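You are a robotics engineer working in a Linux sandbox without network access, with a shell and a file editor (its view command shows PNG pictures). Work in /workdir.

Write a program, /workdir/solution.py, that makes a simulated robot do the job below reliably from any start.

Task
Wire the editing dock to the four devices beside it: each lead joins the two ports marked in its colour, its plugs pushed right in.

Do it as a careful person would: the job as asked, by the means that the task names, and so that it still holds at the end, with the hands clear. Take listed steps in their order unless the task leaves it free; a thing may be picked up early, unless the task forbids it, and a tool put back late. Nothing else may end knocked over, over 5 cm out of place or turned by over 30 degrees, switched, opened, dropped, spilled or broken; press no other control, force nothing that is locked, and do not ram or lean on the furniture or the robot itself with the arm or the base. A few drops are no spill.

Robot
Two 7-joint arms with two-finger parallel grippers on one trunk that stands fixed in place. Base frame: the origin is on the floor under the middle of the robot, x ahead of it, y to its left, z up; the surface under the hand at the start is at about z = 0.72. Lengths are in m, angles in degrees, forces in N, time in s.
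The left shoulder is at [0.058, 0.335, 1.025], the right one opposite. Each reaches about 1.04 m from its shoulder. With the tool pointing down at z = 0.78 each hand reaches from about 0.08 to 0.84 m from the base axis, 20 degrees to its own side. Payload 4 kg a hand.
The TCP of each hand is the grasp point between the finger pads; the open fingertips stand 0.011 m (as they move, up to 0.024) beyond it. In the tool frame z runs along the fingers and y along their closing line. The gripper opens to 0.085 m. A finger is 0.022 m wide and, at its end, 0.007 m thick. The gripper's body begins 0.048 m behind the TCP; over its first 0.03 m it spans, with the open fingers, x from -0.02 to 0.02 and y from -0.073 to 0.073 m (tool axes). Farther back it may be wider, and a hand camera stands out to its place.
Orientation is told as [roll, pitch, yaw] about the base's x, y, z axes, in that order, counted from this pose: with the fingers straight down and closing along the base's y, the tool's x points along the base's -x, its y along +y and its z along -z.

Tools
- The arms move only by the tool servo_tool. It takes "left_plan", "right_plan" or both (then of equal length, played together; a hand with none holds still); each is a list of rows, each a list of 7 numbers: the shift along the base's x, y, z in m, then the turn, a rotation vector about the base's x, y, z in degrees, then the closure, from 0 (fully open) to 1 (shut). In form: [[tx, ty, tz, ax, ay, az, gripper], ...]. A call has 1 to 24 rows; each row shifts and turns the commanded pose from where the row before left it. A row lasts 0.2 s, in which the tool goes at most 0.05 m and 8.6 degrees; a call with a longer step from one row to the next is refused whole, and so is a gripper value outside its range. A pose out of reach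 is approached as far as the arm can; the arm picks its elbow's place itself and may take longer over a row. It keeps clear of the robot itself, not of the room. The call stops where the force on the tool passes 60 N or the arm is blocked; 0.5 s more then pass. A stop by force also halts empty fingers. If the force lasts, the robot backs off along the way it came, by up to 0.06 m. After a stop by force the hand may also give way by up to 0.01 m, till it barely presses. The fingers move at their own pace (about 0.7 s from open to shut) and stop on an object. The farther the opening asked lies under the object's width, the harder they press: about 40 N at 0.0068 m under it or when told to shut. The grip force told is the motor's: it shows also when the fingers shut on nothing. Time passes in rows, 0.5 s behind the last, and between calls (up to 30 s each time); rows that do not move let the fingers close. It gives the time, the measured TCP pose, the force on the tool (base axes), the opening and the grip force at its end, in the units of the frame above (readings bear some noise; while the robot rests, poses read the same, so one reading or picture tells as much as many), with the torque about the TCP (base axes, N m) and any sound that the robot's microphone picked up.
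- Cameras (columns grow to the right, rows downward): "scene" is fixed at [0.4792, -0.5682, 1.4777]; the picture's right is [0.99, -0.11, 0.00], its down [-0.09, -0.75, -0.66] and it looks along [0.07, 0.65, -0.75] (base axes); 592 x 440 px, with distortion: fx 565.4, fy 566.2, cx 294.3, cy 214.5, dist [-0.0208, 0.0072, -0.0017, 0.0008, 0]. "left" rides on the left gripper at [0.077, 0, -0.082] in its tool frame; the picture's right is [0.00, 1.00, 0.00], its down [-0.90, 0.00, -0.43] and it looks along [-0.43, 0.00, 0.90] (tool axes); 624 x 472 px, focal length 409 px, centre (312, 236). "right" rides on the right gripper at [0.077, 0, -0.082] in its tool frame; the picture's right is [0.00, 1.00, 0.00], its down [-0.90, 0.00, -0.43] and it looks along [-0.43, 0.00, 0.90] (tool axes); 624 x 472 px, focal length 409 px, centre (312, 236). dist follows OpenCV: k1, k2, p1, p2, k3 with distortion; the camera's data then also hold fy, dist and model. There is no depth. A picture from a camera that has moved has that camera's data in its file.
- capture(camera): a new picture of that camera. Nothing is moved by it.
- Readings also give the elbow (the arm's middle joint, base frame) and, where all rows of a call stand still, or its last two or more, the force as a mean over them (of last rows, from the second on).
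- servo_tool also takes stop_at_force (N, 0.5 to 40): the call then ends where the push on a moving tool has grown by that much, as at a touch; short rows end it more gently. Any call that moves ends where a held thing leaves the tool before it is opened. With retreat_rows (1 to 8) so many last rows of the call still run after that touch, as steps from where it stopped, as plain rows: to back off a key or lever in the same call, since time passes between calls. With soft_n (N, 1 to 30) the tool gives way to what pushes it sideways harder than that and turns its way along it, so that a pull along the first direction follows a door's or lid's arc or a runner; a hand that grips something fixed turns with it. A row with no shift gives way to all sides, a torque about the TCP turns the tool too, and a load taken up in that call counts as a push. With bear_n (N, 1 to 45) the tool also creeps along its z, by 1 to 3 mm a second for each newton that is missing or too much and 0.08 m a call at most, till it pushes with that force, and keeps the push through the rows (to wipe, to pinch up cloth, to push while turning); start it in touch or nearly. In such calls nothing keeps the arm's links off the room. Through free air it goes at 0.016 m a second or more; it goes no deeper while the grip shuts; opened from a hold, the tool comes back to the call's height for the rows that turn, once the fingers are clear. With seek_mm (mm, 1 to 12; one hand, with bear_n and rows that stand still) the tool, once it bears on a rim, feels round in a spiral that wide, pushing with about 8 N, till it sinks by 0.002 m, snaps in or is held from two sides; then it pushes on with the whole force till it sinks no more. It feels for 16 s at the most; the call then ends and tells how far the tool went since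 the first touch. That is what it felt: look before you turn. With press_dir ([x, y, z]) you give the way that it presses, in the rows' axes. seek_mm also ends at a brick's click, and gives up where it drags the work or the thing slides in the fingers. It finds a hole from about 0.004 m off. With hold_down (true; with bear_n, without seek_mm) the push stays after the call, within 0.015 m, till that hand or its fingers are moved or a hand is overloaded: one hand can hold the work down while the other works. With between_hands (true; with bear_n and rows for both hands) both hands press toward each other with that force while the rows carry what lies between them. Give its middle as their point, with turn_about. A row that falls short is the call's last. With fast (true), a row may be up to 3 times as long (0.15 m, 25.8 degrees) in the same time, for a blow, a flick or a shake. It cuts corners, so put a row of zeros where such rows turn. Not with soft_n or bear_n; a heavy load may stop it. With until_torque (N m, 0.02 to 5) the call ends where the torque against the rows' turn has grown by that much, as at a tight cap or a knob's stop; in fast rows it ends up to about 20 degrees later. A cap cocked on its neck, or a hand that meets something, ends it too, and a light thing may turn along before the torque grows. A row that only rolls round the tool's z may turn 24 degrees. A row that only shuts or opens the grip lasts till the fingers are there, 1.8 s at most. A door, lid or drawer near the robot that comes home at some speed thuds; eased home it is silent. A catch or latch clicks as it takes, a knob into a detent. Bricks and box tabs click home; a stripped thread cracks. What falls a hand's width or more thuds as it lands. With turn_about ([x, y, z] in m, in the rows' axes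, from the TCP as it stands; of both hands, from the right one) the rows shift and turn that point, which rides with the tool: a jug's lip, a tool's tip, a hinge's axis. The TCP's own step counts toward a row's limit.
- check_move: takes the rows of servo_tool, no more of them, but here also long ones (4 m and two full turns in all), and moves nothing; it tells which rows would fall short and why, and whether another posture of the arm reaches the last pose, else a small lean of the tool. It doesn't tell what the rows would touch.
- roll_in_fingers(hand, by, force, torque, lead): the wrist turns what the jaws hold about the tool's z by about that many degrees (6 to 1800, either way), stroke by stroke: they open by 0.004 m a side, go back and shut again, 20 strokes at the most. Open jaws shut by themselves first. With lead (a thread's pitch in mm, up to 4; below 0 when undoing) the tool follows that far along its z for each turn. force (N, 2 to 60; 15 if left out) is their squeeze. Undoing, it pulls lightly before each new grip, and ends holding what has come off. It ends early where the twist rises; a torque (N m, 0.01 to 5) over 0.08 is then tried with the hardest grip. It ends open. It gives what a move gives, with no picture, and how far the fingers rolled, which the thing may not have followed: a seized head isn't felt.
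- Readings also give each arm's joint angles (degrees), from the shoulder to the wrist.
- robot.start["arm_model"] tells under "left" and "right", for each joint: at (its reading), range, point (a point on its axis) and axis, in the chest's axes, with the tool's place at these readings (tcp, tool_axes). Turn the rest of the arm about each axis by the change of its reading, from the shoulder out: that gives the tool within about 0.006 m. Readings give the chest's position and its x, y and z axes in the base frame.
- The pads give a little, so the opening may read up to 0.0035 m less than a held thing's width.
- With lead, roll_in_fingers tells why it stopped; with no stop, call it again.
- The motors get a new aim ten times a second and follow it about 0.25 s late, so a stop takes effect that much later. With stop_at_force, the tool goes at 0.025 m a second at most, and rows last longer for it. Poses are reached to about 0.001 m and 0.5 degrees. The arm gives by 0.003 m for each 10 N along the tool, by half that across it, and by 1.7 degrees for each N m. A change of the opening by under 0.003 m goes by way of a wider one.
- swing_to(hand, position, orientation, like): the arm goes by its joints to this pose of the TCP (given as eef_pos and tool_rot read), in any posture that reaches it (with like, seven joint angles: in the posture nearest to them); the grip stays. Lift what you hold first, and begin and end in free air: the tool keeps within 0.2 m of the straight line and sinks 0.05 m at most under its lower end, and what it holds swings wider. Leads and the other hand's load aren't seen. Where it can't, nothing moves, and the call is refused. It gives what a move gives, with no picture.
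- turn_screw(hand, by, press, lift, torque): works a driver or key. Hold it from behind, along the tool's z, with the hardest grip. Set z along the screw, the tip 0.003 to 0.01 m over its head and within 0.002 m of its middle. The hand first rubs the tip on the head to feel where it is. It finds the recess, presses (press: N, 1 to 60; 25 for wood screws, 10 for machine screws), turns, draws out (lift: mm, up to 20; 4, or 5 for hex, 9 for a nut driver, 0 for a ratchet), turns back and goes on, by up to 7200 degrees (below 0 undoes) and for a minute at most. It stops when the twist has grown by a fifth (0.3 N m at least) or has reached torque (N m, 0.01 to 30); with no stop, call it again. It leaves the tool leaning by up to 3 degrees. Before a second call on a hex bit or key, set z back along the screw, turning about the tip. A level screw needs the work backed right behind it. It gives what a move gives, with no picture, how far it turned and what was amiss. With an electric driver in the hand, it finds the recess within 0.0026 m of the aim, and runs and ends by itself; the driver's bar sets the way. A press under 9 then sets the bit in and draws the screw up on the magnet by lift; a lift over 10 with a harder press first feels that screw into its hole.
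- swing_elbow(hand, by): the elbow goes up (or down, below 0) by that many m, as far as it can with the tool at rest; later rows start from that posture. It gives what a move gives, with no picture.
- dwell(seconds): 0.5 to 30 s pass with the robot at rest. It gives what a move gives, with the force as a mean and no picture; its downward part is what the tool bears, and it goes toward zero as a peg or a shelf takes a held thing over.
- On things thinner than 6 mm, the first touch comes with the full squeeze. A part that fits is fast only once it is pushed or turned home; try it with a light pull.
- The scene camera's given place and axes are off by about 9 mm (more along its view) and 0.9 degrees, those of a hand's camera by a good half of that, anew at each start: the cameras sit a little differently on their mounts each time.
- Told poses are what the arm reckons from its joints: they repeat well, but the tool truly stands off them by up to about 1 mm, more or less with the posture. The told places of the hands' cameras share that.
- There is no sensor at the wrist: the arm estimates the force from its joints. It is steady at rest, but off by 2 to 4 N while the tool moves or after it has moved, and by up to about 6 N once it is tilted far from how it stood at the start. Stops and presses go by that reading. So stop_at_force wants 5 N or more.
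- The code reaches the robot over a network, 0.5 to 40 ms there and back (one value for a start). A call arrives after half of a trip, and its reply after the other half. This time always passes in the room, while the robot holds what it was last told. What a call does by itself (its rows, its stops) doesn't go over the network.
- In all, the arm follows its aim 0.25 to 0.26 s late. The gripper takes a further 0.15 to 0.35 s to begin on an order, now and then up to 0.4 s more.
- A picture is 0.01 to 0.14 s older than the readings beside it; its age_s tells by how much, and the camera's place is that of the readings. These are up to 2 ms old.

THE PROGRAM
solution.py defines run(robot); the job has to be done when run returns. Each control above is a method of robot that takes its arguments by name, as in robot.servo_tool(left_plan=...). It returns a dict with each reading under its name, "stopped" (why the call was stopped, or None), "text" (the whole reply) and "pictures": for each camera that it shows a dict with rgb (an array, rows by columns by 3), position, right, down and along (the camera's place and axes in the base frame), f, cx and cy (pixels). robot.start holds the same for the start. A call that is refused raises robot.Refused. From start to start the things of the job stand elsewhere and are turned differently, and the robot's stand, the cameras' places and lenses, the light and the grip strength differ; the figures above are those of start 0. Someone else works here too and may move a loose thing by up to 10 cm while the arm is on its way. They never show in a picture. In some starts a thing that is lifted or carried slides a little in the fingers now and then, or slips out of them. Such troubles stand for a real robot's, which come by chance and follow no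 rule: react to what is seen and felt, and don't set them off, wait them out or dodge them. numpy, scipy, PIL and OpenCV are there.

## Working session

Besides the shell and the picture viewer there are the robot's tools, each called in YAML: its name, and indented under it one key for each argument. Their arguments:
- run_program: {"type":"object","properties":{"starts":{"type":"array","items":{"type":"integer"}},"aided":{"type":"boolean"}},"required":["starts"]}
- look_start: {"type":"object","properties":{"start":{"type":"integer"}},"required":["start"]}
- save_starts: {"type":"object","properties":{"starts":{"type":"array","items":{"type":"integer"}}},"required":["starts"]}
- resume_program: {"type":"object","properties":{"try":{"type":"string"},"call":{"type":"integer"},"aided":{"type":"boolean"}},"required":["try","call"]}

Start 0 reads:
time: 0.0
left_eef_pos: [0.4973, 0.2184, 1.039]
left_tool_rot: [0.0, 0.0, -0.1]
left_wrist_force: [0.0, 0.0, 0.0]
left_moment: [0.0, 0.0, 0.0]
left_grip_width: 0.0852
left_grasp_force: 0.0
left_joint angles: [-24.6, 35.4, -69.1, 81.4, 32.9, 85.3, 136.7]
left_elbow: [0.274, 0.438, 1.371]
right_eef_pos: [0.4898, -0.2357, 1.0378]
right_tool_rot: [0.0, 0.0, -0.1]
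right_wrist_force: [0.0, 0.0, 0.0]
right_moment: [0.0, 0.0, 0.0]
right_grip_width: 0.0852
right_grasp_force: 0.1
right_joint angles: [-22.7, 27.9, -55.3, 84.0, 23.0, 80.1, 146.5]
right_elbow: [0.2337, -0.4119, 1.3991]
chest position: [0.0, -0.0, 1.0248]
chest axes: [[1.0, -0.0004, 0.0], [0.0004, 1.0, 0.0], [0.0, 0.0, 1.0]]
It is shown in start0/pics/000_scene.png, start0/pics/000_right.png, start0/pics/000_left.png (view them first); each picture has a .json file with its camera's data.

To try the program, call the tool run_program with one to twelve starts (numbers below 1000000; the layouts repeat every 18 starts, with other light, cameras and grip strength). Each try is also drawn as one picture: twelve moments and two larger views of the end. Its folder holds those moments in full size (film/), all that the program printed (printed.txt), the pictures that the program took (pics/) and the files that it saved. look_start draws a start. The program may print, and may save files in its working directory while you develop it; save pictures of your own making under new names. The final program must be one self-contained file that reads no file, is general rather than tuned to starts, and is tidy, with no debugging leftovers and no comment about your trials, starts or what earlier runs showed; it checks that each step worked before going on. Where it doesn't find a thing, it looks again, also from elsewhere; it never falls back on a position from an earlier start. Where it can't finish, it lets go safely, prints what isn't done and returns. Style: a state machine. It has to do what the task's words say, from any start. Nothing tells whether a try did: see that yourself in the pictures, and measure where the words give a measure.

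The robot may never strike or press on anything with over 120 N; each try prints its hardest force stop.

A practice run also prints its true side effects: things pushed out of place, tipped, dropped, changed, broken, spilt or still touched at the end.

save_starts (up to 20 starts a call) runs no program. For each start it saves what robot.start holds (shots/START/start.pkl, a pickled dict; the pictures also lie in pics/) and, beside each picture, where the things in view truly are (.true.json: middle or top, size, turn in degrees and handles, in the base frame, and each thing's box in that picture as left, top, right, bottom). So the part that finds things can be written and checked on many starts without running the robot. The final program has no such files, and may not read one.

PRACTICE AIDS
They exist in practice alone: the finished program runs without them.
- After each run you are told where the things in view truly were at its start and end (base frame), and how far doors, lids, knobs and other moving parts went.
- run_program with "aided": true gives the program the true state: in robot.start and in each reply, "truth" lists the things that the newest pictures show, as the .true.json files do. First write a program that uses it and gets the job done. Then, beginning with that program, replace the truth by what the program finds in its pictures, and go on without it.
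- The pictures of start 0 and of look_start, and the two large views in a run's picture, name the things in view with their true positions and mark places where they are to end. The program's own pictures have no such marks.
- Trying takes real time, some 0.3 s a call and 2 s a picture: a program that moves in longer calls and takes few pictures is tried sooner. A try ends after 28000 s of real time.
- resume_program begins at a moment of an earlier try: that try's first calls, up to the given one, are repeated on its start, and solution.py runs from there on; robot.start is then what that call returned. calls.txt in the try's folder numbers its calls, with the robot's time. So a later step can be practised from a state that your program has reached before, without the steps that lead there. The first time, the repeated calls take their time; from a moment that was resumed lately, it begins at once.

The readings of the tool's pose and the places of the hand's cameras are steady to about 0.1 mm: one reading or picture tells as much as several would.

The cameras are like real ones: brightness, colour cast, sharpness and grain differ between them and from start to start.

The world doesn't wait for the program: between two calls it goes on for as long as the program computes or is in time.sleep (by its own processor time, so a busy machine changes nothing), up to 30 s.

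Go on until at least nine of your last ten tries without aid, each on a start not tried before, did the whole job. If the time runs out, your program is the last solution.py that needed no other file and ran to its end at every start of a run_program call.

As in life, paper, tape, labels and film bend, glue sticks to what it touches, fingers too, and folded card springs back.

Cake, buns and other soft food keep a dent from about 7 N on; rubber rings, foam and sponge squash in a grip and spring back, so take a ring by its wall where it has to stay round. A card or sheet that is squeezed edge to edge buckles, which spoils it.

```bash
cd /workdir; ls -laR . | head -50; for f in start0/pics/*.json; do echo $f; cat $f; echo; done; nproc; free -g; python3 -c "import cv2, numpy, scipy; print(cv2.__version__, numpy.__version__, scipy.__version__)"
```

```text
.:
total 16
drwxr-xr-x  4 agent agent 4096 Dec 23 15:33 .
drwxr-xr-x 22 root  root  4096 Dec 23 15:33 ..
drwxr-xr-x  2 agent agent 4096 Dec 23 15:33 pics
drwxr-xr-x  3 agent agent 4096 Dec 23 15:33 start0

./pics:
total 8
drwxr-xr-x 2 agent agent 4096 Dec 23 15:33 .
drwxr-xr-x 4 agent agent 4096 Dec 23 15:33 ..

./start0:
total 12
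drwxr-xr-x 3 agent agent 4096 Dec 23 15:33 .
drwxr-xr-x 4 agent agent 4096 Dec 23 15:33 ..
drwxr-xr-x 2 agent agent 4096 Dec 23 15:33 pics

./start0/pics:
total 1020
drwxr-xr-x 2 agent agent   4096 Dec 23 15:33 .
drwxr-xr-x 3 agent agent   4096 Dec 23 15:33 ..
-rw-r--r-- 1 agent agent    194 Jan  1  1970 000_left.json
-rw-r--r-- 1 agent agent 310770 Jan  1  1970 000_left.png
-rw-r--r-- 1 agent agent    193 Jan  1  1970 000_right.json
-rw-r--r-- 1 agent agent 388340 Jan  1  1970 000_right.png
-rw-r--r-- 1 agent agent    277 Jan  1  1970 000_scene.json
-rw-r--r-- 1 agent agent 320549 Jan  1  1970 000_scene.png
start0/pics/000_left.json
{"position": [0.4203, 0.2191, 1.1196], "right": [0.0003, 1.0, -0.0014], "down": [0.9024, 0.0003, 0.431], "along": [0.431, -0.0013, -0.9024], "f": 409.1, "cx": 312.0, "cy": 236.0, "age_s": 0.032}
start0/pics/000_right.json
{"position": [0.4123, -0.2353, 1.1207], "right": [0.0004, 1.0, -0.001], "down": [0.9025, 0.0, 0.4306], "along": [0.4306, -0.0011, -0.9025], "f": 409.1, "cx": 312.0, "cy": 236.0, "age_s": 0.038}
start0/pics/000_scene.json
{"position": [0.4792, -0.5682, 1.4777], "right": [0.9935, -0.1139, 0.0], "down": [-0.0857, -0.7474, -0.6588], "along": [0.075, 0.6545, -0.7523], "f": 565.4, "cx": 294.3, "cy": 214.5, "fy": 566.2, "dist": [-0.0208, 0.0072, -0.0017, 0.0008, 0], "model": "radial", "age_s": 0.043}
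2
               total        used        free      shared  buff/cache   available
Mem:               3           0           3           0           0           3
Swap:              0           0           0
4.12.0 2.3.5 1.16.1
```

View /workdir/start0/pics/000_scene.png

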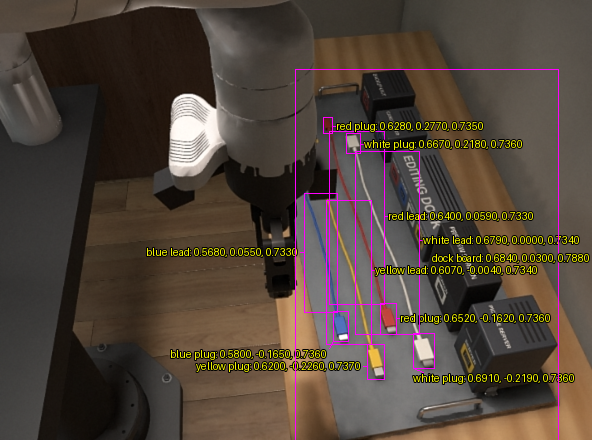

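View /workdir/start0/pics/000_right.png

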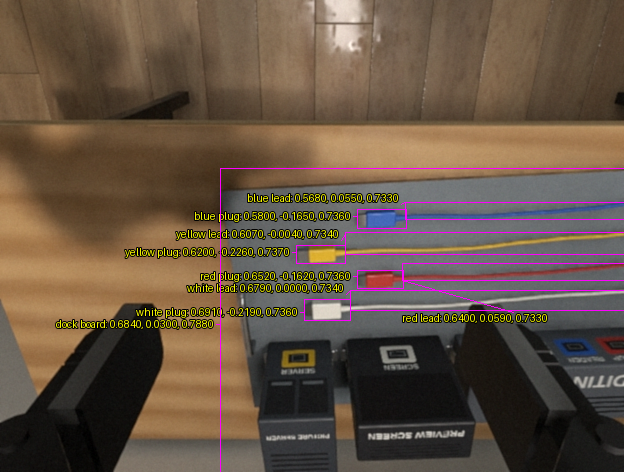

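View /workdir/start0/pics/000_left.png

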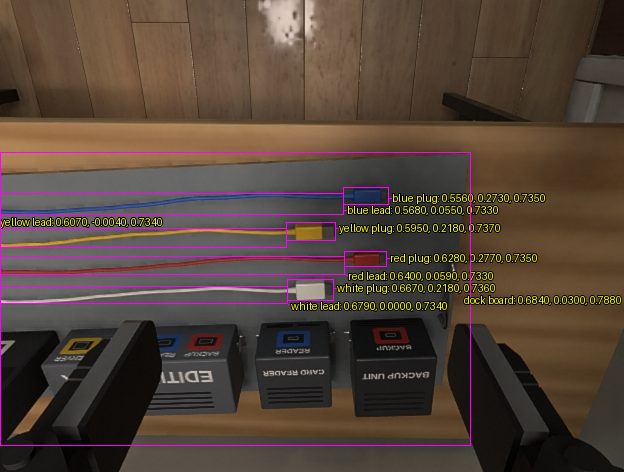

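save_starts:
  starts: [0,1,2,3,4,5,6,7,8,9,10,11,12,13,14,15,16,17]

```text
shots/0: start.pkl, pics/000_scene.true.json, pics/000_right.true.json, pics/000_left.true.json
shots/1: start.pkl, pics/000_scene.true.json, pics/000_right.true.json, pics/000_left.true.json
shots/2: start.pkl, pics/000_scene.true.json, pics/000_right.true.json, pics/000_left.true.json
shots/3: start.pkl, pics/000_scene.true.json, pics/000_right.true.json, pics/000_left.true.json
shots/4: start.pkl, pics/000_scene.true.json, pics/000_right.true.json, pics/000_left.true.json
shots/5: start.pkl, pics/000_scene.true.json, pics/000_right.true.json, pics/000_left.true.json
shots/6: start.pkl, pics/000_scene.true.json, pics/000_right.true.json, pics/000_left.true.json
shots/7: start.pkl, pics/000_scene.true.json, pics/000_right.true.json, pics/000_left.true.json
shots/8: start.pkl, pics/000_scene.true.json, pics/000_right.true.json, pics/000_left.true.json
shots/9: start.pkl, pics/000_scene.true.json, pics/000_right.true.json, pics/000_left.true.json
shots/10: start.pkl, pics/000_scene.true.json, pics/000_right.true.json, pics/000_left.true.json
shots/11: start.pkl, pics/000_scene.true.json, pics/000_right.true.json, pics/000_left.true.json
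shots/12: start.pkl, pics/000_scene.true.json, pics/000_right.true.json, pics/000_left.true.json
shots/13: start.pkl, pics/000_scene.true.json, pics/000_right.true.json, pics/000_left.true.json
shots/14: start.pkl, pics/000_scene.true.json, pics/000_right.true.json, pics/000_left.true.json
shots/15: start.pkl, pics/000_scene.true.json, pics/000_right.true.json, pics/000_left.true.json
shots/16: start.pkl, pics/000_scene.true.json, pics/000_right.true.json, pics/000_left.true.json
shots/17: start.pkl, pics/000_scene.true.json, pics/000_right.true.json, pics/000_left.true.json
```

look_start:
  start: 1

```text
time: 0.0
left_eef_pos: [0.3531, 0.4961, 1.0907]
left_tool_rot: [-0.1, 0.0, 0.0]
left_wrist_force: [0.0, 0.0, 0.0]
left_moment: [0.0, 0.0, 0.0]
left_grip_width: 0.0852
left_grasp_force: 0.0
left_joint angles: [-10.5, 3.1, 20.7, 95.2, -1.2, 81.9, -148.7]
left_elbow: [0.084, 0.34, 1.4448]
right_eef_pos: [0.375, 0.0249, 1.0905]
right_tool_rot: [0.0, 0.0, 0.1]
right_wrist_force: [0.0, 0.0, 0.0]
right_moment: [0.0, 0.0, 0.0]
right_grip_width: 0.0852
right_grasp_force: 0.0
right_joint angles: [49.6, 22.3, 2.2, 70.2, -0.8, 87.4, 132.6]
right_elbow: [0.1679, -0.2121, 1.4139]
chest position: [-0.0, 0.0001, 1.0247]
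chest axes: [[1.0, 0.0002, 0.0], [-0.0002, 1.0, 0.0], [0.0, 0.0, 1.0]]
pictures: runs/002_start1/pics/000_scene.png, runs/002_start1/pics/000_right.png, runs/002_start1/pics/000_left.png
```

```bash
cd /workdir; ls shots/0 shots/0/pics; cat shots/0/pics/000_scene.true.json; echo; cat shots/0/pics/000_left.true.json; python3 -c "
import pickle
d=pickle.load(open('shots/0/start.pkl','rb'))
for k,v in d.items():
    if k=='pictures':
        for c,p in v.items(): print(c,{a:(b if a!='rgb' else b.shape) for a,b in p.items()})
    else: print(k,repr(v))
"
```

```text
shots/0:
pics
start.pkl

shots/0/pics:
000_left.json
000_left.png
000_left.true.json
000_right.json
000_right.png
000_right.true.json
000_scene.json
000_scene.png
000_scene.true.json
{"time_s": 0.0, "things": [{"name": "red lead", "centre": [0.64, 0.059, 0.733], "corners": [[0.651, -0.139, 0.736], [0.651, -0.139, 0.736], [0.629, 0.256, 0.735], [0.629, 0.256, 0.735]], "top_z": 0.736, "box": [329, 131, 384, 304]}, {"name": "red plug", "centre": [0.652, -0.162, 0.736], "size": [0.017, 0.01, 0.049], "yaw": -177.0, "tilt": 90, "foot_top_z": [0.731, 0.741], "box": [380, 303, 396, 334]}, {"name": "red plug", "centre": [0.628, 0.277, 0.735], "size": [0.014, 0.009, 0.044], "yaw": 3.0, "tilt": 90, "foot_top_z": [0.731, 0.74], "box": [323, 117, 332, 133]}, {"name": "blue lead", "centre": [0.568, 0.055, 0.733], "corners": [[0.579, -0.143, 0.736], [0.579, -0.143, 0.736], [0.557, 0.252, 0.735], [0.557, 0.252, 0.735]], "top_z": 0.736, "box": [304, 193, 337, 312]}, {"name": "blue plug", "centre": [0.58, -0.165, 0.736], "size": [0.017, 0.01, 0.049], "yaw": -177.0, "tilt": 90, "foot_top_z": [0.731, 0.741], "box": [333, 311, 348, 341]}, {"name": "blue plug", "centre": [0.556, 0.273, 0.735], "size": [0.014, 0.009, 0.044], "yaw": 3.0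, "tilt": 90, "foot_top_z": [0.731, 0.74]}, {"name": "white lead", "centre": [0.679, 0.0, 0.734], "corners": [[0.69, -0.195, 0.736], [0.69, -0.195, 0.736], [0.669, 0.194, 0.736], [0.669, 0.194, 0.736]], "top_z": 0.736, "box": [355, 151, 419, 334]}, {"name": "white plug", "centre": [0.667, 0.218, 0.736], "size": [0.021, 0.011, 0.051], "yaw": 3.0, "tilt": 90, "foot_top_z": [0.731, 0.742], "box": [346, 133, 360, 153]}, {"name": "white plug", "centre": [0.691, -0.219, 0.736], "size": [0.021, 0.011, 0.051], "yaw": -177.0, "tilt": 90, "foot_top_z": [0.731, 0.742], "box": [413, 333, 434, 368]}, {"name": "yellow lead", "centre": [0.607, -0.004, 0.734], "corners": [[0.618, -0.203, 0.737], [0.618, -0.203, 0.737], [0.597, 0.194, 0.737], [0.597, 0.194, 0.737]], "top_z": 0.737, "box": [326, 200, 371, 344]}, {"name": "yellow plug", "centre": [0.595, 0.218, 0.737], "size": [0.015, 0.013, 0.051], "yaw": 3.0, "tilt": 90, "foot_top_z": [0.731, 0.744]}, {"name": "yellow plug", "centre": [0.62, -0.226, 0.737], "size": [0.015, 0.013, 0.051], "yaw": -177.0, "tilt": 90, "foot_top_z": [0.731, 0.744], "box": [367, 344, 384, 379]}, {"name": "dock board", "centre": [0.684, 0.03, 0.788], "size": [0.7, 0.3, 0.136], "yaw": -87.0, "tilt": 0, "foot_top_z": [0.72, 0.856], "box": [295, 69, 558, 443]}]}
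{"time_s": 0.0, "things": [{"name": "red lead", "centre": [0.64, 0.059, 0.733], "corners": [[0.651, -0.139, 0.736], [0.651, -0.139, 0.736], [0.629, 0.256, 0.735], [0.629, 0.256, 0.735]], "top_z": 0.736, "box": [0, 256, 344, 274]}, {"name": "red plug", "centre": [0.652, -0.162, 0.736], "size": [0.017, 0.01, 0.049], "yaw": -177.0, "tilt": 90, "foot_top_z": [0.731, 0.741]}, {"name": "red plug", "centre": [0.628, 0.277, 0.735], "size": [0.014, 0.009, 0.044], "yaw": 3.0, "tilt": 90, "foot_top_z": [0.731, 0.74], "box": [344, 251, 386, 266]}, {"name": "blue lead", "centre": [0.568, 0.055, 0.733], "corners": [[0.579, -0.143, 0.736], [0.579, -0.143, 0.736], [0.557, 0.252, 0.735], [0.557, 0.252, 0.735]], "top_z": 0.736, "box": [0, 193, 343, 214]}, {"name": "blue plug", "centre": [0.58, -0.165, 0.736], "size": [0.017, 0.01, 0.049], "yaw": -177.0, "tilt": 90, "foot_top_z": [0.731, 0.741]}, {"name": "blue plug", "centre": [0.556, 0.273, 0.735], "size": [0.014, 0.009, 0.044], "yaw": 3.0, "tilt": 90, "foot_top_z": [0.731, 0.74], "box": [343, 187, 388, 204]}, {"name": "white lead", "centre": [0.679, 0.0, 0.734], "corners": [[0.69, -0.195, 0.736], [0.69, -0.195, 0.736], [0.669, 0.194, 0.736], [0.669, 0.194, 0.736]], "top_z": 0.736, "box": [0, 286, 287, 303]}, {"name": "white plug", "centre": [0.667, 0.218, 0.736], "size": [0.021, 0.011, 0.051], "yaw": 3.0, "tilt": 90, "foot_top_z": [0.731, 0.742], "box": [287, 279, 333, 300]}, {"name": "white plug", "centre": [0.691, -0.219, 0.736], "size": [0.021, 0.011, 0.051], "yaw": -177.0, "tilt": 90, "foot_top_z": [0.731, 0.742]}, {"name": "yellow lead", "centre": [0.607, -0.004, 0.734], "corners": [[0.618, -0.203, 0.737], [0.618, -0.203, 0.737], [0.597, 0.194, 0.737], [0.597, 0.194, 0.737]], "top_z": 0.737, "box": [0, 228, 286, 247]}, {"name": "yellow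 plug", "centre": [0.595, 0.218, 0.737], "size": [0.015, 0.013, 0.051], "yaw": 3.0, "tilt": 90, "foot_top_z": [0.731, 0.744], "box": [286, 222, 335, 240]}, {"name": "yellow plug", "centre": [0.62, -0.226, 0.737], "size": [0.015, 0.013, 0.051], "yaw": -177.0, "tilt": 90, "foot_top_z": [0.731, 0.744]}, {"name": "dock board", "centre": [0.684, 0.03, 0.788], "size": [0.7, 0.3, 0.136], "yaw": -87.0, "tilt": 0, "foot_top_z": [0.72, 0.856], "box": [0, 152, 470, 445]}]}stopped None
text 'time: 0.0\nleft_eef_pos: [0.4973, 0.2184, 1.039]\nleft_tool_rot: [0.0, 0.0, -0.1]\nleft_wrist_force: [0.0, 0.0, 0.0]\nleft_moment: [0.0, 0.0, 0.0]\nleft_grip_width: 0.0852\nleft_grasp_force: 0.0\nleft_joint angles: [-24.6, 35.4, -69.1, 81.4, 32.9, 85.3, 136.7]\nleft_elbow: [0.274, 0.438, 1.371]\nright_eef_pos: [0.4898, -0.2357, 1.0378]\nright_tool_rot: [0.0, 0.0, -0.1]\nright_wrist_force: [0.0, 0.0, 0.0]\nright_moment: [0.0, 0.0, 0.0]\nright_grip_width: 0.0852\nright_grasp_force: 0.1\nright_joint angles: [-22.7, 27.9, -55.3, 84.0, 23.0, 80.1, 146.5]\nright_elbow: [0.2337, -0.4119, 1.3991]\nchest position: [0.0, -0.0, 1.0248]\nchest axes: [[1.0, -0.0004, 0.0], [0.0004, 1.0, 0.0], [0.0, 0.0, 1.0]]'
time 0.0
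left_eef_pos [0.4973, 0.2184, 1.039]
left_tool_rot [0.0, 0.0, -0.1]
left_wrist_force [0.0, 0.0, 0.0]
left_moment [0.0, 0.0, 0.0]
left_grip_width 0.0852
left_grasp_force 0.0
left_joint angles [-24.6, 35.4, -69.1, 81.4, 32.9, 85.3, 136.7]
left_elbow [0.274, 0.438, 1.371]
right_eef_pos [0.4898, -0.2357, 1.0378]
right_tool_rot [0.0, 0.0, -0.1]
right_wrist_force [0.0, 0.0, 0.0]
right_moment [0.0, 0.0, 0.0]
right_grip_width 0.0852
right_grasp_force 0.1
right_joint angles [-22.7, 27.9, -55.3, 84.0, 23.0, 80.1, 146.5]
right_elbow [0.2337, -0.4119, 1.3991]
chest position [0.0, -0.0, 1.0248]
chest axes [[1.0, -0.0004, 0.0], [0.0004, 1.0, 0.0], [0.0, 0.0, 1.0]]
scene {'position': array([ 0.4792, -0.5682,  1.4777]), 'right': array([ 0.9935, -0.1139,  0.    ]), 'down': array([-0.0857, -0.7474, -0.6588]), 'along': array([ 0.075 ,  0.6545, -0.7523]), 'f': 565.4, 'cx': 294.3, 'cy': 214.5, 'fy': 566.2, 'dist': array([-0.0208,  0.0072, -0.0017,  0.0008,  0.    ]), 'model': 'radial', 'age_s': 0.043, 'rgb': (440, 592, 3)}
right {'position': array([ 0.4123, -0.2353,  1.1207]), 'right': array([ 4.e-04,  1.e+00, -1.e-03]), 'down': array([0.9025, 0.    , 0.4306]), 'along': array([ 0.4306, -0.0011, -0.9025]), 'f': 409.1, 'cx': 312.0, 'cy': 236.0, 'age_s': 0.038, 'rgb': (472, 624, 3)}
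left {'position': array([0.4203, 0.2191, 1.1196]), 'right': array([ 3.0e-04,  1.0e+00, -1.4e-03]), 'down': array([9.024e-01, 3.000e-04, 4.310e-01]), 'along': array([ 0.431 , -0.0013, -0.9024]), 'f': 409.1, 'cx': 312.0, 'cy': 236.0, 'age_s': 0.032, 'rgb': (472, 624, 3)}
arm_model {'left': {'at': [-24.58, 35.41, -69.09, 81.39, 32.89, 85.26, 136.69], 'range': [[-175.0, 175.0], [-126.0, 126.0], [-175.0, 175.0], [2.0, 145.0], [-175.0, 175.0], [-117.0, 117.0], [-175.0, 175.0]], 'point': [[0.06, 0.33, -0.1284], [0.0578, 0.3349, 0.0], [0.166, 0.3914, 0.1715], [0.2733, 0.438, 0.3464], [0.4209, 0.2913, 0.3327], [0.4976, 0.2187, 0.3239], [0.4974, 0.2186, 0.1565]], 'axis': [[0.0, 0.0, -1.0], [-0.416, 0.9094, 0.0], [0.5269, 0.241, 0.8151], [0.5439, 0.6413, -0.5412], [0.7247, -0.6841, -0.0825], [0.6865, 0.7271, 0.0], [0.0001, -0.0001, -1.0]], 'slides': [False, False, False, False, False, False, False], 'tcp': [0.4975, 0.2186, 0.0144], 'tool_axes': [[-1.0, 0.0007, -0.0001], [0.0007, 1.0, -0.0001], [0.0001, -0.0001, -1.0]]}, 'right': {'at': [-22.67, 27.93, -55.3, 83.99, 22.99, 80.06, 146.52], 'range': [[-175.0, 175.0], [-126.0, 126.0], [-175.0, 175.0], [2.0, 145.0], [-175.0, 175.0], [-117.0, 117.0], [-175.0, 175.0]], 'point': [[0.06, -0.33, -0.1284], [0.0579, -0.335, 0.0], [0.1464, -0.3788, 0.1859], [0.2344, -0.4117, 0.3742], [0.4029, -0.2934, 0.3407], [0.4899, -0.2358, 0.3224], [0.4897, -0.2356, 0.1549]], 'axis': [[0.0, 0.0, 1.0], [0.3855, 0.9227, 0.0], [-0.4322, 0.1805, -0.8835], [-0.4508, 0.8053, 0.3851], [-0.822, -0.5427, 0.1726], [-0.5509, 0.8345, 0.0004], [0.0002, -0.0003, 1.0]], 'slides': [False, False, False, False, False, False, False], 'tcp': [0.4897, -0.2355, 0.0129], 'tool_axes': [[-1.0, 0.0009, 0.0002], [0.0009, 1.0, 0.0003], [-0.0002, 0.0003, -1.0]]}}
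```

View /workdir/runs/002_start1/pics/000_scene.png

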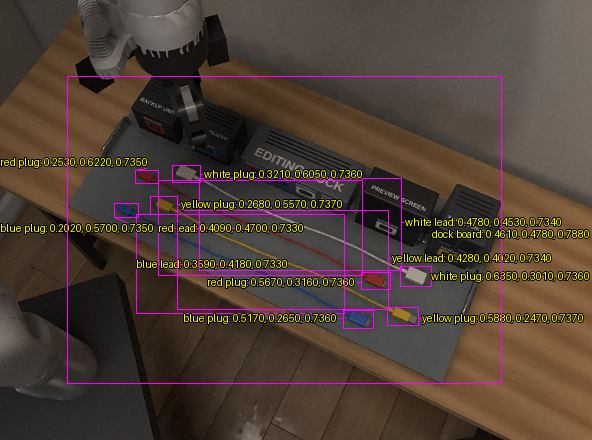

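```bash
cd /workdir; mkdir -p dev view; cat > dev/sheet.py <<'E'
import pickle, json, numpy as np, cv2
ims=[]
for s in range(18):
    d=pickle.load(open(f'shots/{s}/start.pkl','rb'))
    im=d['pictures']['scene']['rgb'][:,:,::-1].copy()
    cv2.putText(im,str(s),(10,30),0,1,(0,255,255),2)
    ims.append(cv2.resize(im,(592,440)))
    th={}
    for c in ('scene','left','right'):
        for t in json.load(open(f'shots/{s}/pics/000_{c}.true.json'))['things']:
            th[(t['name'],tuple(t['centre']))]=t
    b=[t for t in th.values() if t['name']=='dock board'][0]
    a=np.radians(b['yaw']); ex=np.array([np.cos(a),np.sin(a)]); ey=np.array([-ex[1],ex[0]])
    print(s,'board',b['centre'],b['size'],b['yaw'],b['foot_top_z'],'L',d['left_eef_pos'],d['left_tool_rot'],'R',d['right_eef_pos'],'cam',d['pictures']['scene']['position'], {c:(p['rgb'].shape,p['f'],'dist' in p) for c,p in d['pictures'].items()})
    out=[]
    for t in th.values():
        if 'plug' in t['name']:
            r=np.array(t['centre'][:2])-b['centre'][:2]
            out.append('%s(%.3f,%.3f) y%.0f %s'%(t['name'][:-5],r@ex,r@ey,(t['yaw']-b['yaw']+180)%360-180,[int(x*1000) for x in t['size']]))
        elif 'lead' not in t['name'] and 'board' not in t['name']: out.append(str(t))
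    print('    ',' | '.join(out))
for k in range(2):
    cv2.imwrite(f'view/sheet{k}.png',np.vstack([np.hstack(ims[9*k+3*r:9*k+3*r+3]) for r in range(3)]))
E
python3 dev/sheet.py
```

```text
0 board [0.684, 0.03, 0.788] [0.7, 0.3, 0.136] -87.0 [0.72, 0.856] L [0.4973, 0.2184, 1.039] [0.0, 0.0, -0.1] R [0.4898, -0.2357, 1.0378] cam [ 0.4792 -0.5682  1.4777] {'scene': ((440, 592, 3), 565.4, True), 'right': ((472, 624, 3), 409.1, False), 'left': ((472, 624, 3), 409.1, False)}
     red(0.190,-0.042) y-90 [17, 10, 49] | red(-0.250,-0.043) y90 [14, 9, 44] | blue(0.189,-0.114) y-90 [17, 10, 49] | blue(-0.249,-0.115) y90 [14, 9, 44] | white(-0.189,-0.007) y90 [21, 11, 51] | white(0.249,-0.006) y-90 [21, 11, 51] | yellow(-0.192,-0.079) y90 [15, 13, 51] | yellow(0.252,-0.077) y-90 [15, 13, 51]
1 board [0.461, 0.478, 0.788] [0.7, 0.3, 0.136] -44.0 [0.72, 0.856] L [0.3531, 0.4961, 1.0907] [-0.1, 0.0, 0.0] R [0.375, 0.0249, 1.0905] cam [0.3315 0.0812 1.6915] {'scene': ((440, 592, 3), 588.2, True), 'right': ((472, 624, 3), 409.1, False), 'left': ((472, 624, 3), 409.1, False)}
     red(0.189,-0.043) y-90 [17, 10, 49] | red(-0.250,-0.041) y90 [14, 9, 44] | blue(0.188,-0.114) y-90 [17, 10, 49] | blue(-0.250,-0.114) y90 [14, 9, 44] | white(-0.189,-0.006) y90 [21, 11, 51] | white(0.248,-0.006) y-90 [21, 11, 51] | yellow(-0.194,-0.077) y90 [15, 13, 51] | yellow(0.252,-0.078) y-90 [15, 13, 51]Traceback (most recent call last):
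  File "/workdir/dev/sheet.py", line 12, in <module>
    b=[t for t in th.values() if t['name']=='dock board'][0]
      ~~~~~~~~~~~~~~~~~~~~~~~~~~~~~~~~~~~~~~~~~~~~~~~~~~~^^^
IndexError: list index out of range
```

View /workdir/view/sheet0.png

```text
The path /workdir/view/sheet0.png does not exist. Please provide a valid path.
```

View /workdir/view/sheet1.png

```text
The path /workdir/view/sheet1.png does not exist. Please provide a valid path.
```

```bash
cd /workdir; cat shots/2/pics/000_scene.true.json; echo; sed -i "s/if t\['name'\]=='dock board'/if t['size'][0]>0.5 /; s/for t in th.values() if t\['size'\]/for t in th.values() if 'size' in t and t['size']/; s/print(s,'board'/print(s,b['name']/" dev/sheet.py; python3 dev/sheet.py
```

```text
{"time_s": 0.0, "things": [{"name": "red lead", "centre": [0.643, -0.02, 0.733], "corners": [[0.643, -0.218, 0.736], [0.643, -0.218, 0.736], [0.643, 0.178, 0.735], [0.643, 0.178, 0.735]], "top_z": 0.736, "box": [267, 200, 386, 333]}, {"name": "red plug", "centre": [0.643, -0.241, 0.736], "size": [0.017, 0.01, 0.049], "yaw": -180.0, "tilt": 90, "foot_top_z": [0.731, 0.741], "box": [384, 331, 409, 358]}, {"name": "red plug", "centre": [0.642, 0.198, 0.735], "size": [0.014, 0.009, 0.044], "yaw": 0.0, "tilt": 90, "foot_top_z": [0.731, 0.74], "box": [256, 190, 269, 202]}, {"name": "blue lead", "centre": [0.571, -0.02, 0.733], "corners": [[0.571, -0.218, 0.736], [0.571, -0.218, 0.736], [0.571, 0.178, 0.735], [0.571, 0.178, 0.735]], "top_z": 0.736, "box": [233, 211, 344, 351]}, {"name": "blue plug", "centre": [0.571, -0.241, 0.736], "size": [0.017, 0.01, 0.049], "yaw": -180.0, "tilt": 90, "foot_top_z": [0.731, 0.741], "box": [342, 350, 366, 378]}, {"name": "blue plug", "centre": [0.57, 0.198, 0.735], "size": [0.014, 0.009, 0.044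], "yaw": 0.0, "tilt": 90, "foot_top_z": [0.731, 0.74], "box": [223, 200, 235, 213]}, {"name": "white lead", "centre": [0.679, -0.081, 0.734], "corners": [[0.679, -0.276, 0.736], [0.679, -0.276, 0.736], [0.679, 0.114, 0.736], [0.679, 0.114, 0.736]], "top_z": 0.736, "box": [298, 211, 430, 350]}, {"name": "white plug", "centre": [0.679, 0.138, 0.736], "size": [0.021, 0.011, 0.051], "yaw": 0.0, "tilt": 90, "foot_top_z": [0.731, 0.742], "box": [284, 198, 301, 214]}, {"name": "white plug", "centre": [0.679, -0.299, 0.736], "size": [0.021, 0.011, 0.051], "yaw": -180.0, "tilt": 90, "foot_top_z": [0.731, 0.742], "box": [428, 349, 458, 378]}, {"name": "yellow lead", "centre": [0.607, -0.081, 0.734], "corners": [[0.607, -0.28, 0.737], [0.607, -0.28, 0.737], [0.607, 0.118, 0.737], [0.607, 0.118, 0.737]], "top_z": 0.737, "box": [264, 221, 391, 372]}, {"name": "yellow plug", "centre": [0.607, 0.141, 0.737], "size": [0.015, 0.013, 0.051], "yaw": 0.0, "tilt": 90, "foot_top_z": [0.731, 0.744], "box": [250, 206, 265, 223]}, {"name": "yellow plug", "centre": [0.607, -0.304, 0.737], "size": [0.015, 0.013, 0.051], "yaw": -180.0, "tilt": 90, "foot_top_z": [0.731, 0.744], "box": [389, 370, 417, 402]}]}
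0 dock board [0.684, 0.03, 0.788] [0.7, 0.3, 0.136] -87.0 [0.72, 0.856] L [0.4973, 0.2184, 1.039] [0.0, 0.0, -0.1] R [0.4898, -0.2357, 1.0378] cam [ 0.4792 -0.5682  1.4777] {'scene': ((440, 592, 3), 565.4, True), 'right': ((472, 624, 3), 409.1, False), 'left': ((472, 624, 3), 409.1, False)}
     red(0.190,-0.042) y-90 [17, 10, 49] | red(-0.250,-0.043) y90 [14, 9, 44] | blue(0.189,-0.114) y-90 [17, 10, 49] | blue(-0.249,-0.115) y90 [14, 9, 44] | white(-0.189,-0.007) y90 [21, 11, 51] | white(0.249,-0.006) y-90 [21, 11, 51] | yellow(-0.192,-0.079) y90 [15, 13, 51] | yellow(0.252,-0.077) y-90 [15, 13, 51]
1 dock board [0.461, 0.478, 0.788] [0.7, 0.3, 0.136] -44.0 [0.72, 0.856] L [0.3531, 0.4961, 1.0907] [-0.1, 0.0, 0.0] R [0.375, 0.0249, 1.0905] cam [0.3315 0.0812 1.6915] {'scene': ((440, 592, 3), 588.2, True), 'right': ((472, 624, 3), 409.1, False), 'left': ((472, 624, 3), 409.1, False)}
     red(0.189,-0.043) y-90 [17, 10, 49] | red(-0.250,-0.041) y90 [14, 9, 44] | blue(0.188,-0.114) y-90 [17, 10, 49] | blue(-0.250,-0.114) y90 [14, 9, 44] | white(-0.189,-0.006) y90 [21, 11, 51] | white(0.248,-0.006) y-90 [21, 11, 51] | yellow(-0.194,-0.077) y90 [15, 13, 51] | yellow(0.252,-0.078) y-90 [15, 13, 51]Traceback (most recent call last):
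  File "/workdir/dev/sheet.py", line 12, in <module>
    b=[t for t in th.values() if 'size' in t and t['size'][0]>0.5 ][0]
      ~~~~~~~~~~~~~~~~~~~~~~~~~~~~~~~~~~~~~~~~~~~~~~~~~~~~~~~~~~~~~^^^
IndexError: list index out of range
```

```bash
cd /workdir; cat > dev/sheet.py <<'E'
import pickle, json, numpy as np, cv2
ims=[]
for s in range(18):
    d=pickle.load(open(f'shots/{s}/start.pkl','rb'))
    im=d['pictures']['scene']['rgb'][:,:,::-1].copy()
    cv2.putText(im,str(s),(10,30),0,1,(0,255,255),2)
    ims.append(cv2.resize(im,(592,440)))
    th={}
    for c in ('scene','left','right'):
        for t in json.load(open(f'shots/{s}/pics/000_{c}.true.json'))['things']:
            th[(t['name'],tuple(t['centre']))]=t
    bs=[t for t in th.values() if 'size' in t and t['size'][0]>0.5]
    if bs: b=bs[0]
    else:
        p=[t for t in th.values() if 'plug' in t['name']]
        b=dict(name='none',centre=np.mean([t['centre'] for t in p],0).round(3),yaw=(p[0]['yaw']+90)%180-180,size=0,foot_top_z=p[0]['foot_top_z'])
    a=np.radians(b['yaw']); ex=np.array([np.cos(a),np.sin(a)]); ey=np.array([-ex[1],ex[0]])
    print(s,b['name'],b['centre'],b['size'],b['yaw'],b['foot_top_z'],'L',d['left_eef_pos'],d['left_tool_rot'],'R',d['right_eef_pos'],'cam',d['pictures']['scene']['position'], {c:(p['rgb'].shape[:2],p['f'],'dist' in p) for c,p in d['pictures'].items()})
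    out=[]
    for t in th.values():
        if 'plug' in t['name']:
            r=np.array(t['centre'][:2])-b['centre'][:2]
            out.append('%s(%.3f,%.3f) y%.0f %s'%(t['name'][:-5],r@ex,r@ey,(t['yaw']-b['yaw']+180)%360-180,[int(x*1000) for x in t['size']]))
        elif 'lead' not in t['name'] and 'board' not in t['name']: out.append(str(t))
    print('    ',' | '.join(out))
for k in range(2):
    cv2.imwrite(f'view/sheet{k}.png',np.vstack([np.hstack(ims[9*k+3*r:9*k+3*r+3]) for r in range(3)]))
E
python3 dev/sheet.py
```

```text
0 dock board [0.684, 0.03, 0.788] [0.7, 0.3, 0.136] -87.0 [0.72, 0.856] L [0.4973, 0.2184, 1.039] [0.0, 0.0, -0.1] R [0.4898, -0.2357, 1.0378] cam [ 0.4792 -0.5682  1.4777] {'scene': ((440, 592), 565.4, True), 'right': ((472, 624), 409.1, False), 'left': ((472, 624), 409.1, False)}
     red(0.190,-0.042) y-90 [17, 10, 49] | red(-0.250,-0.043) y90 [14, 9, 44] | blue(0.189,-0.114) y-90 [17, 10, 49] | blue(-0.249,-0.115) y90 [14, 9, 44] | white(-0.189,-0.007) y90 [21, 11, 51] | white(0.249,-0.006) y-90 [21, 11, 51] | yellow(-0.192,-0.079) y90 [15, 13, 51] | yellow(0.252,-0.077) y-90 [15, 13, 51]
1 dock board [0.461, 0.478, 0.788] [0.7, 0.3, 0.136] -44.0 [0.72, 0.856] L [0.3531, 0.4961, 1.0907] [-0.1, 0.0, 0.0] R [0.375, 0.0249, 1.0905] cam [0.3315 0.0812 1.6915] {'scene': ((440, 592), 588.2, True), 'right': ((472, 624), 409.1, False), 'left': ((472, 624), 409.1, False)}
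     red(0.189,-0.043) y-90 [17, 10, 49] | red(-0.250,-0.041) y90 [14, 9, 44] | blue(0.188,-0.114) y-90 [17, 10, 49] | blue(-0.250,-0.114) y90 [14, 9, 44] | white(-0.189,-0.006) y90 [21, 11, 51] | white(0.248,-0.006) y-90 [21, 11, 51] | yellow(-0.194,-0.077) y90 [15, 13, 51] | yellow(0.252,-0.078) y-90 [15, 13, 51]
2 none [ 0.625 -0.051  0.736] 0 -90.0 [0.731, 0.741] L [0.4321, 0.1571, 1.0846] [0.0, 0.0, 0.0] R [0.4189, -0.1882, 1.0789] cam [ 0.2467 -0.681   1.3684] {'scene': ((440, 592), 572.3, True), 'right': ((472, 624), 409.1, False), 'left': ((472, 624), 409.1, False)}
     red(0.190,0.018) y-90 [17, 10, 49] | red(-0.249,0.017) y90 [14, 9, 44] | blue(0.190,-0.054) y-90 [17, 10, 49] | blue(-0.249,-0.055) y90 [14, 9, 44] | white(-0.189,0.054) y90 [21, 11, 51] | white(0.248,0.054) y-90 [21, 11, 51] | yellow(-0.192,-0.018) y90 [15, 13, 51] | yellow(0.253,-0.018) y-90 [15, 13, 51]
3 dock board [0.677, 0.036, 0.788] [0.7, 0.3, 0.136] -87.0 [0.72, 0.856] L [0.4791, 0.2558, 0.9923] [0.0, 0.1, -0.1] R [0.4988, -0.2178, 1.0448] cam [ 0.1655 -0.6639  1.1308] {'scene': ((440, 592), 588.2, True), 'right': ((472, 624), 409.1, False), 'left': ((472, 624), 409.1, False)}
     red(0.189,-0.043) y-90 [17, 10, 49] | red(-0.249,-0.040) y90 [14, 9, 44] | blue(0.188,-0.115) y-90 [17, 10, 49] | blue(-0.250,-0.112) y90 [14, 9, 44] | white(-0.188,-0.004) y90 [21, 11, 51] | white(0.248,-0.008) y-90 [21, 11, 51] | yellow(-0.193,-0.077) y90 [15, 13, 51] | yellow(0.251,-0.079) y-90 [15, 13, 51]
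4 none [0.627 0.056 0.736] 0 -93.0 [0.731, 0.741] L [0.4228, 0.1803, 1.0765] [0.0, 0.0, -0.1] R [0.4967, -0.2196, 1.0551] cam [ 0.4513 -0.1354  1.722 ] {'scene': ((440, 592), 588.2, True), 'right': ((472, 624), 409.1, False), 'left': ((472, 624), 409.1, False)}
     red(0.189,0.019) y-90 [17, 10, 49] | red(-0.249,0.016) y90 [14, 9, 44] | blue(0.190,-0.053) y-90 [17, 10, 49] | blue(-0.248,-0.056) y90 [14, 9, 44] | white(-0.189,0.052) y90 [21, 11, 51] | white(0.248,0.055) y-90 [21, 11, 51] | yellow(-0.192,-0.019) y90 [15, 13, 51] | yellow(0.253,-0.017) y-90 [15, 13, 51]
5 dock board [0.479, 0.461, 0.788] [0.7, 0.3, 0.136] -45.0 [0.72, 0.856] L [0.4067, 0.4525, 1.0973] [0.0, 0.0, 0.0] R [0.3756, 0.0208, 1.0902] cam [-0.1277  0.6337  1.5124] {'scene': ((440, 592), 588.2, True), 'right': ((472, 624), 409.1, False), 'left': ((472, 624), 409.1, False)}
     red(0.190,-0.041) y-90 [17, 10, 49] | red(-0.249,-0.042) y90 [14, 9, 44] | blue(0.190,-0.113) y-90 [17, 10, 49] | blue(-0.249,-0.115) y90 [14, 9, 44] | white(-0.189,-0.006) y90 [21, 11, 51] | white(0.248,-0.005) y-90 [21, 11, 51] | yellow(-0.193,-0.078) y90 [15, 13, 51] | yellow(0.252,-0.077) y-90 [15, 13, 51]
6 dock board [0.67, -0.031, 0.788] [0.7, 0.3, 0.136] -88.0 [0.72, 0.856] L [0.491, 0.234, 0.9988] [0.1, 0.0, 0.2] R [0.4345, -0.1502, 1.0663] cam [ 0.4613 -0.5342  1.5589] {'scene': ((440, 592), 588.2, True), 'right': ((472, 624), 409.1, False), 'left': ((472, 624), 409.1, False)}
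     red(0.190,-0.041) y-90 [17, 10, 49] | red(-0.249,-0.043) y90 [14, 9, 44] | blue(0.190,-0.113) y-90 [17, 10, 49] | blue(-0.248,-0.115) y90 [14, 9, 44] | white(-0.188,-0.006) y90 [21, 11, 51] | white(0.249,-0.005) y-90 [21, 11, 51] | yellow(-0.192,-0.078) y90 [15, 13, 51] | yellow(0.254,-0.076) y-90 [15, 13, 51]
7 dock board [0.685, 0.026, 0.788] [0.7, 0.3, 0.136] -92.0 [0.72, 0.856] L [0.4886, 0.2372, 1.0315] [0.0, -0.1, -0.1] R [0.4894, -0.2368, 1.0453] cam [0.124  0.6207 1.311 ] {'scene': ((440, 592), 588.2, True), 'right': ((472, 624), 409.1, False), 'left': ((472, 624), 409.1, False)}
     red(0.190,-0.043) y-90 [17, 10, 49] | red(-0.249,-0.040) y90 [14, 9, 44] | blue(0.189,-0.115) y-90 [17, 10, 49] | blue(-0.249,-0.112) y90 [14, 9, 44] | white(-0.188,-0.005) y90 [21, 11, 51] | white(0.248,-0.007) y-90 [21, 11, 51] | yellow(-0.192,-0.077) y90 [15, 13, 51] | yellow(0.252,-0.079) y-90 [15, 13, 51]
8 dock board [0.674, -0.045, 0.788] [0.7, 0.3, 0.136] -89.0 [0.72, 0.856] L [0.4402, 0.1334, 1.0649] [0.0, 0.0, 0.0] R [0.5096, -0.1893, 1.0296] cam [ 0.232  -0.6818  1.337 ] {'scene': ((440, 592), 566.6, True), 'right': ((472, 624), 409.1, False), 'left': ((472, 624), 409.1, False)}
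     red(0.190,-0.041) y-90 [17, 10, 49] | red(-0.249,-0.044) y90 [14, 9, 44] | blue(0.190,-0.113) y-90 [17, 10, 49] | blue(-0.248,-0.116) y90 [14, 9, 44] | white(-0.188,-0.008) y90 [21, 11, 51] | white(0.249,-0.005) y-90 [21, 11, 51] | yellow(-0.192,-0.080) y90 [15, 13, 51] | yellow(0.253,-0.077) y-90 [15, 13, 51]
9 dock board [0.682, -0.027, 0.788] [0.7, 0.3, 0.136] -91.0 [0.72, 0.856] L [0.4888, 0.2382, 1.0514] [0.0, 0.0, 0.0] R [0.4804, -0.2538, 1.0418] cam [ 0.4469 -0.1298  1.7317] {'scene': ((440, 592), 588.2, True), 'right': ((472, 624), 409.1, False), 'left': ((472, 624), 409.1, False)}
     red(0.190,-0.041) y-90 [17, 10, 49] | red(-0.248,-0.043) y90 [14, 9, 44] | blue(0.191,-0.113) y-90 [17, 10, 49] | blue(-0.248,-0.115) y90 [14, 9, 44] | white(-0.188,-0.007) y90 [21, 11, 51] | white(0.249,-0.004) y-90 [21, 11, 51] | yellow(-0.192,-0.079) y90 [15, 13, 51] | yellow(0.253,-0.076) y-90 [15, 13, 51]
10 dock board [0.677, 0.027, 0.788] [0.7, 0.3, 0.136] -89.0 [0.72, 0.856] L [0.503, 0.2062, 1.0434] [0.0, 0.0, 0.0] R [0.4963, -0.2219, 0.9999] cam [0.071  0.6711 1.1036] {'scene': ((440, 592), 588.2, True), 'right': ((472, 624), 409.1, False), 'left': ((472, 624), 409.1, False)}
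     red(0.190,-0.040) y-89 [17, 10, 49] | red(-0.249,-0.044) y90 [14, 9, 44] | blue(0.190,-0.112) y-89 [17, 10, 49] | blue(-0.248,-0.116) y90 [14, 9, 44] | white(-0.188,-0.008) y91 [21, 11, 51] | white(0.249,-0.003) y-90 [21, 11, 51] | yellow(-0.191,-0.080) y91 [15, 13, 51] | yellow(0.254,-0.075) y-89 [15, 13, 51]
11 dock board [0.664, -0.047, 0.788] [0.7, 0.3, 0.136] -90.0 [0.72, 0.856] L [0.4418, 0.1262, 1.057] [0.0, 0.1, -0.1] R [0.4991, -0.2144, 1.0168] cam [ 0.4837 -0.6418  1.4819] {'scene': ((440, 592), 572.5, True), 'right': ((472, 624), 409.1, False), 'left': ((472, 624), 409.1, False)}
     red(0.190,-0.042) y-90 [17, 10, 49] | red(-0.249,-0.041) y90 [14, 9, 44] | blue(0.190,-0.114) y-90 [17, 10, 49] | blue(-0.249,-0.113) y90 [14, 9, 44] | white(-0.188,-0.005) y90 [21, 11, 51] | white(0.249,-0.006) y-90 [21, 11, 51] | yellow(-0.192,-0.077) y90 [15, 13, 51] | yellow(0.253,-0.078) y-90 [15, 13, 51]
12 dock board [0.699, -0.106, 0.788] [0.7, 0.3, 0.136] -88.0 [0.72, 0.856] L [0.5128, 0.1784, 1.0364] [-0.1, 0.0, -0.1] R [0.4856, -0.2441, 1.0619] cam [ 0.549  -0.7538  1.4279] {'scene': ((440, 592), 551.7, True), 'right': ((472, 624), 409.1, False), 'left': ((472, 624), 409.1, False)}
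     red(0.190,-0.043) y-90 [17, 10, 49] | red(-0.249,-0.041) y90 [14, 9, 44] | blue(0.189,-0.115) y-90 [17, 10, 49] | blue(-0.249,-0.113) y90 [14, 9, 44] | white(-0.188,-0.005) y90 [21, 11, 51] | white(0.249,-0.007) y-90 [21, 11, 51] | yellow(-0.193,-0.077) y90 [15, 13, 51] | yellow(0.252,-0.079) y-90 [15, 13, 51]
13 dock board [0.68, 0.056, 0.788] [0.7, 0.3, 0.136] -93.0 [0.72, 0.856] L [0.5073, 0.1941, 1.0481] [0.0, 0.0, 0.0] R [0.4248, -0.177, 1.0722] cam [ 0.5051 -0.078   1.7349] {'scene': ((440, 592), 588.2, True), 'right': ((472, 624), 409.1, False), 'left': ((472, 624), 409.1, False)}
     red(0.190,-0.043) y-90 [17, 10, 49] | red(-0.249,-0.041) y90 [14, 9, 44] | blue(0.189,-0.115) y-90 [17, 10, 49] | blue(-0.249,-0.113) y90 [14, 9, 44] | white(-0.188,-0.006) y90 [21, 11, 51] | white(0.249,-0.007) y-90 [21, 11, 51] | yellow(-0.192,-0.078) y90 [15, 13, 51] | yellow(0.252,-0.079) y-90 [15, 13, 51]
14 dock board [0.677, -0.068, 0.788] [0.7, 0.3, 0.136] -92.0 [0.72, 0.856] L [0.4391, 0.1378, 1.094] [0.0, 0.0, 0.0] R [0.504, -0.2035, 1.0451] cam [ 0.4892 -0.7519  1.3848] {'scene': ((440, 592), 556.3, True), 'right': ((472, 624), 409.1, False), 'left': ((472, 624), 409.1, False)}
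     red(0.191,-0.040) y-90 [17, 10, 49] | red(-0.249,-0.043) y90 [14, 9, 44] | blue(0.191,-0.112) y-90 [17, 10, 49] | blue(-0.248,-0.115) y90 [14, 9, 44] | white(-0.188,-0.007) y90 [21, 11, 51] | white(0.249,-0.004) y-90 [21, 11, 51] | yellow(-0.191,-0.079) y90 [15, 13, 51] | yellow(0.254,-0.076) y-90 [15, 13, 51]
15 dock board [0.687, 0.051, 0.788] [0.7, 0.3, 0.136] -95.0 [0.72, 0.856] L [0.4869, 0.2412, 0.9984] [0.0, 0.0, 0.0] R [0.5188, -0.1622, 1.0141] cam [0.4559 0.2089 1.727 ] {'scene': ((440, 592), 588.2, True), 'right': ((472, 624), 409.1, False), 'left': ((472, 624), 409.1, False)}
     red(0.189,-0.042) y-90 [17, 10, 49] | red(-0.249,-0.041) y90 [14, 9, 44] | blue(0.190,-0.114) y-90 [17, 10, 49] | blue(-0.249,-0.113) y90 [14, 9, 44] | white(-0.188,-0.005) y90 [21, 11, 51] | white(0.249,-0.006) y-90 [21, 11, 51] | yellow(-0.193,-0.077) y90 [15, 13, 51] | yellow(0.253,-0.078) y-90 [15, 13, 51]
16 dock board [0.669, -0.095, 0.788] [0.7, 0.3, 0.136] -91.0 [0.72, 0.856] L [0.4438, 0.1209, 1.0392] [0.0, 0.0, 0.0] R [0.5034, -0.2047, 0.9893] cam [ 0.1638 -0.7133  1.3258] {'scene': ((440, 592), 581.6, True), 'right': ((472, 624), 409.1, False), 'left': ((472, 624), 409.1, False)}
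     red(0.189,-0.041) y-90 [17, 10, 49] | red(-0.249,-0.042) y90 [14, 9, 44] | blue(0.190,-0.113) y-90 [17, 10, 49] | blue(-0.249,-0.114) y90 [14, 9, 44] | white(-0.189,-0.006) y90 [21, 11, 51] | white(0.248,-0.005) y-90 [21, 11, 51] | yellow(-0.193,-0.078) y90 [15, 13, 51] | yellow(0.252,-0.077) y-90 [15, 13, 51]
17 dock board [0.677, -0.077, 0.788] [0.7, 0.3, 0.136] -93.0 [0.72, 0.856] L [0.4865, 0.2426, 1.0699] [0.0, 0.0, 0.0] R [0.5029, -0.2053, 1.0204] cam [0.3102 0.6985 1.124 ] {'scene': ((440, 592), 582.7, True), 'right': ((472, 624), 409.1, False), 'left': ((472, 624), 409.1, False)}
     red(0.189,-0.042) y-90 [17, 10, 49] | red(-0.249,-0.043) y90 [14, 9, 44] | blue(0.190,-0.114) y-90 [17, 10, 49] | blue(-0.248,-0.115) y90 [14, 9, 44] | white(-0.188,-0.007) y90 [21, 11, 51] | white(0.249,-0.006) y-90 [21, 11, 51] | yellow(-0.192,-0.079) y90 [15, 13, 51] | yellow(0.252,-0.078) y-90 [15, 13, 51]
```

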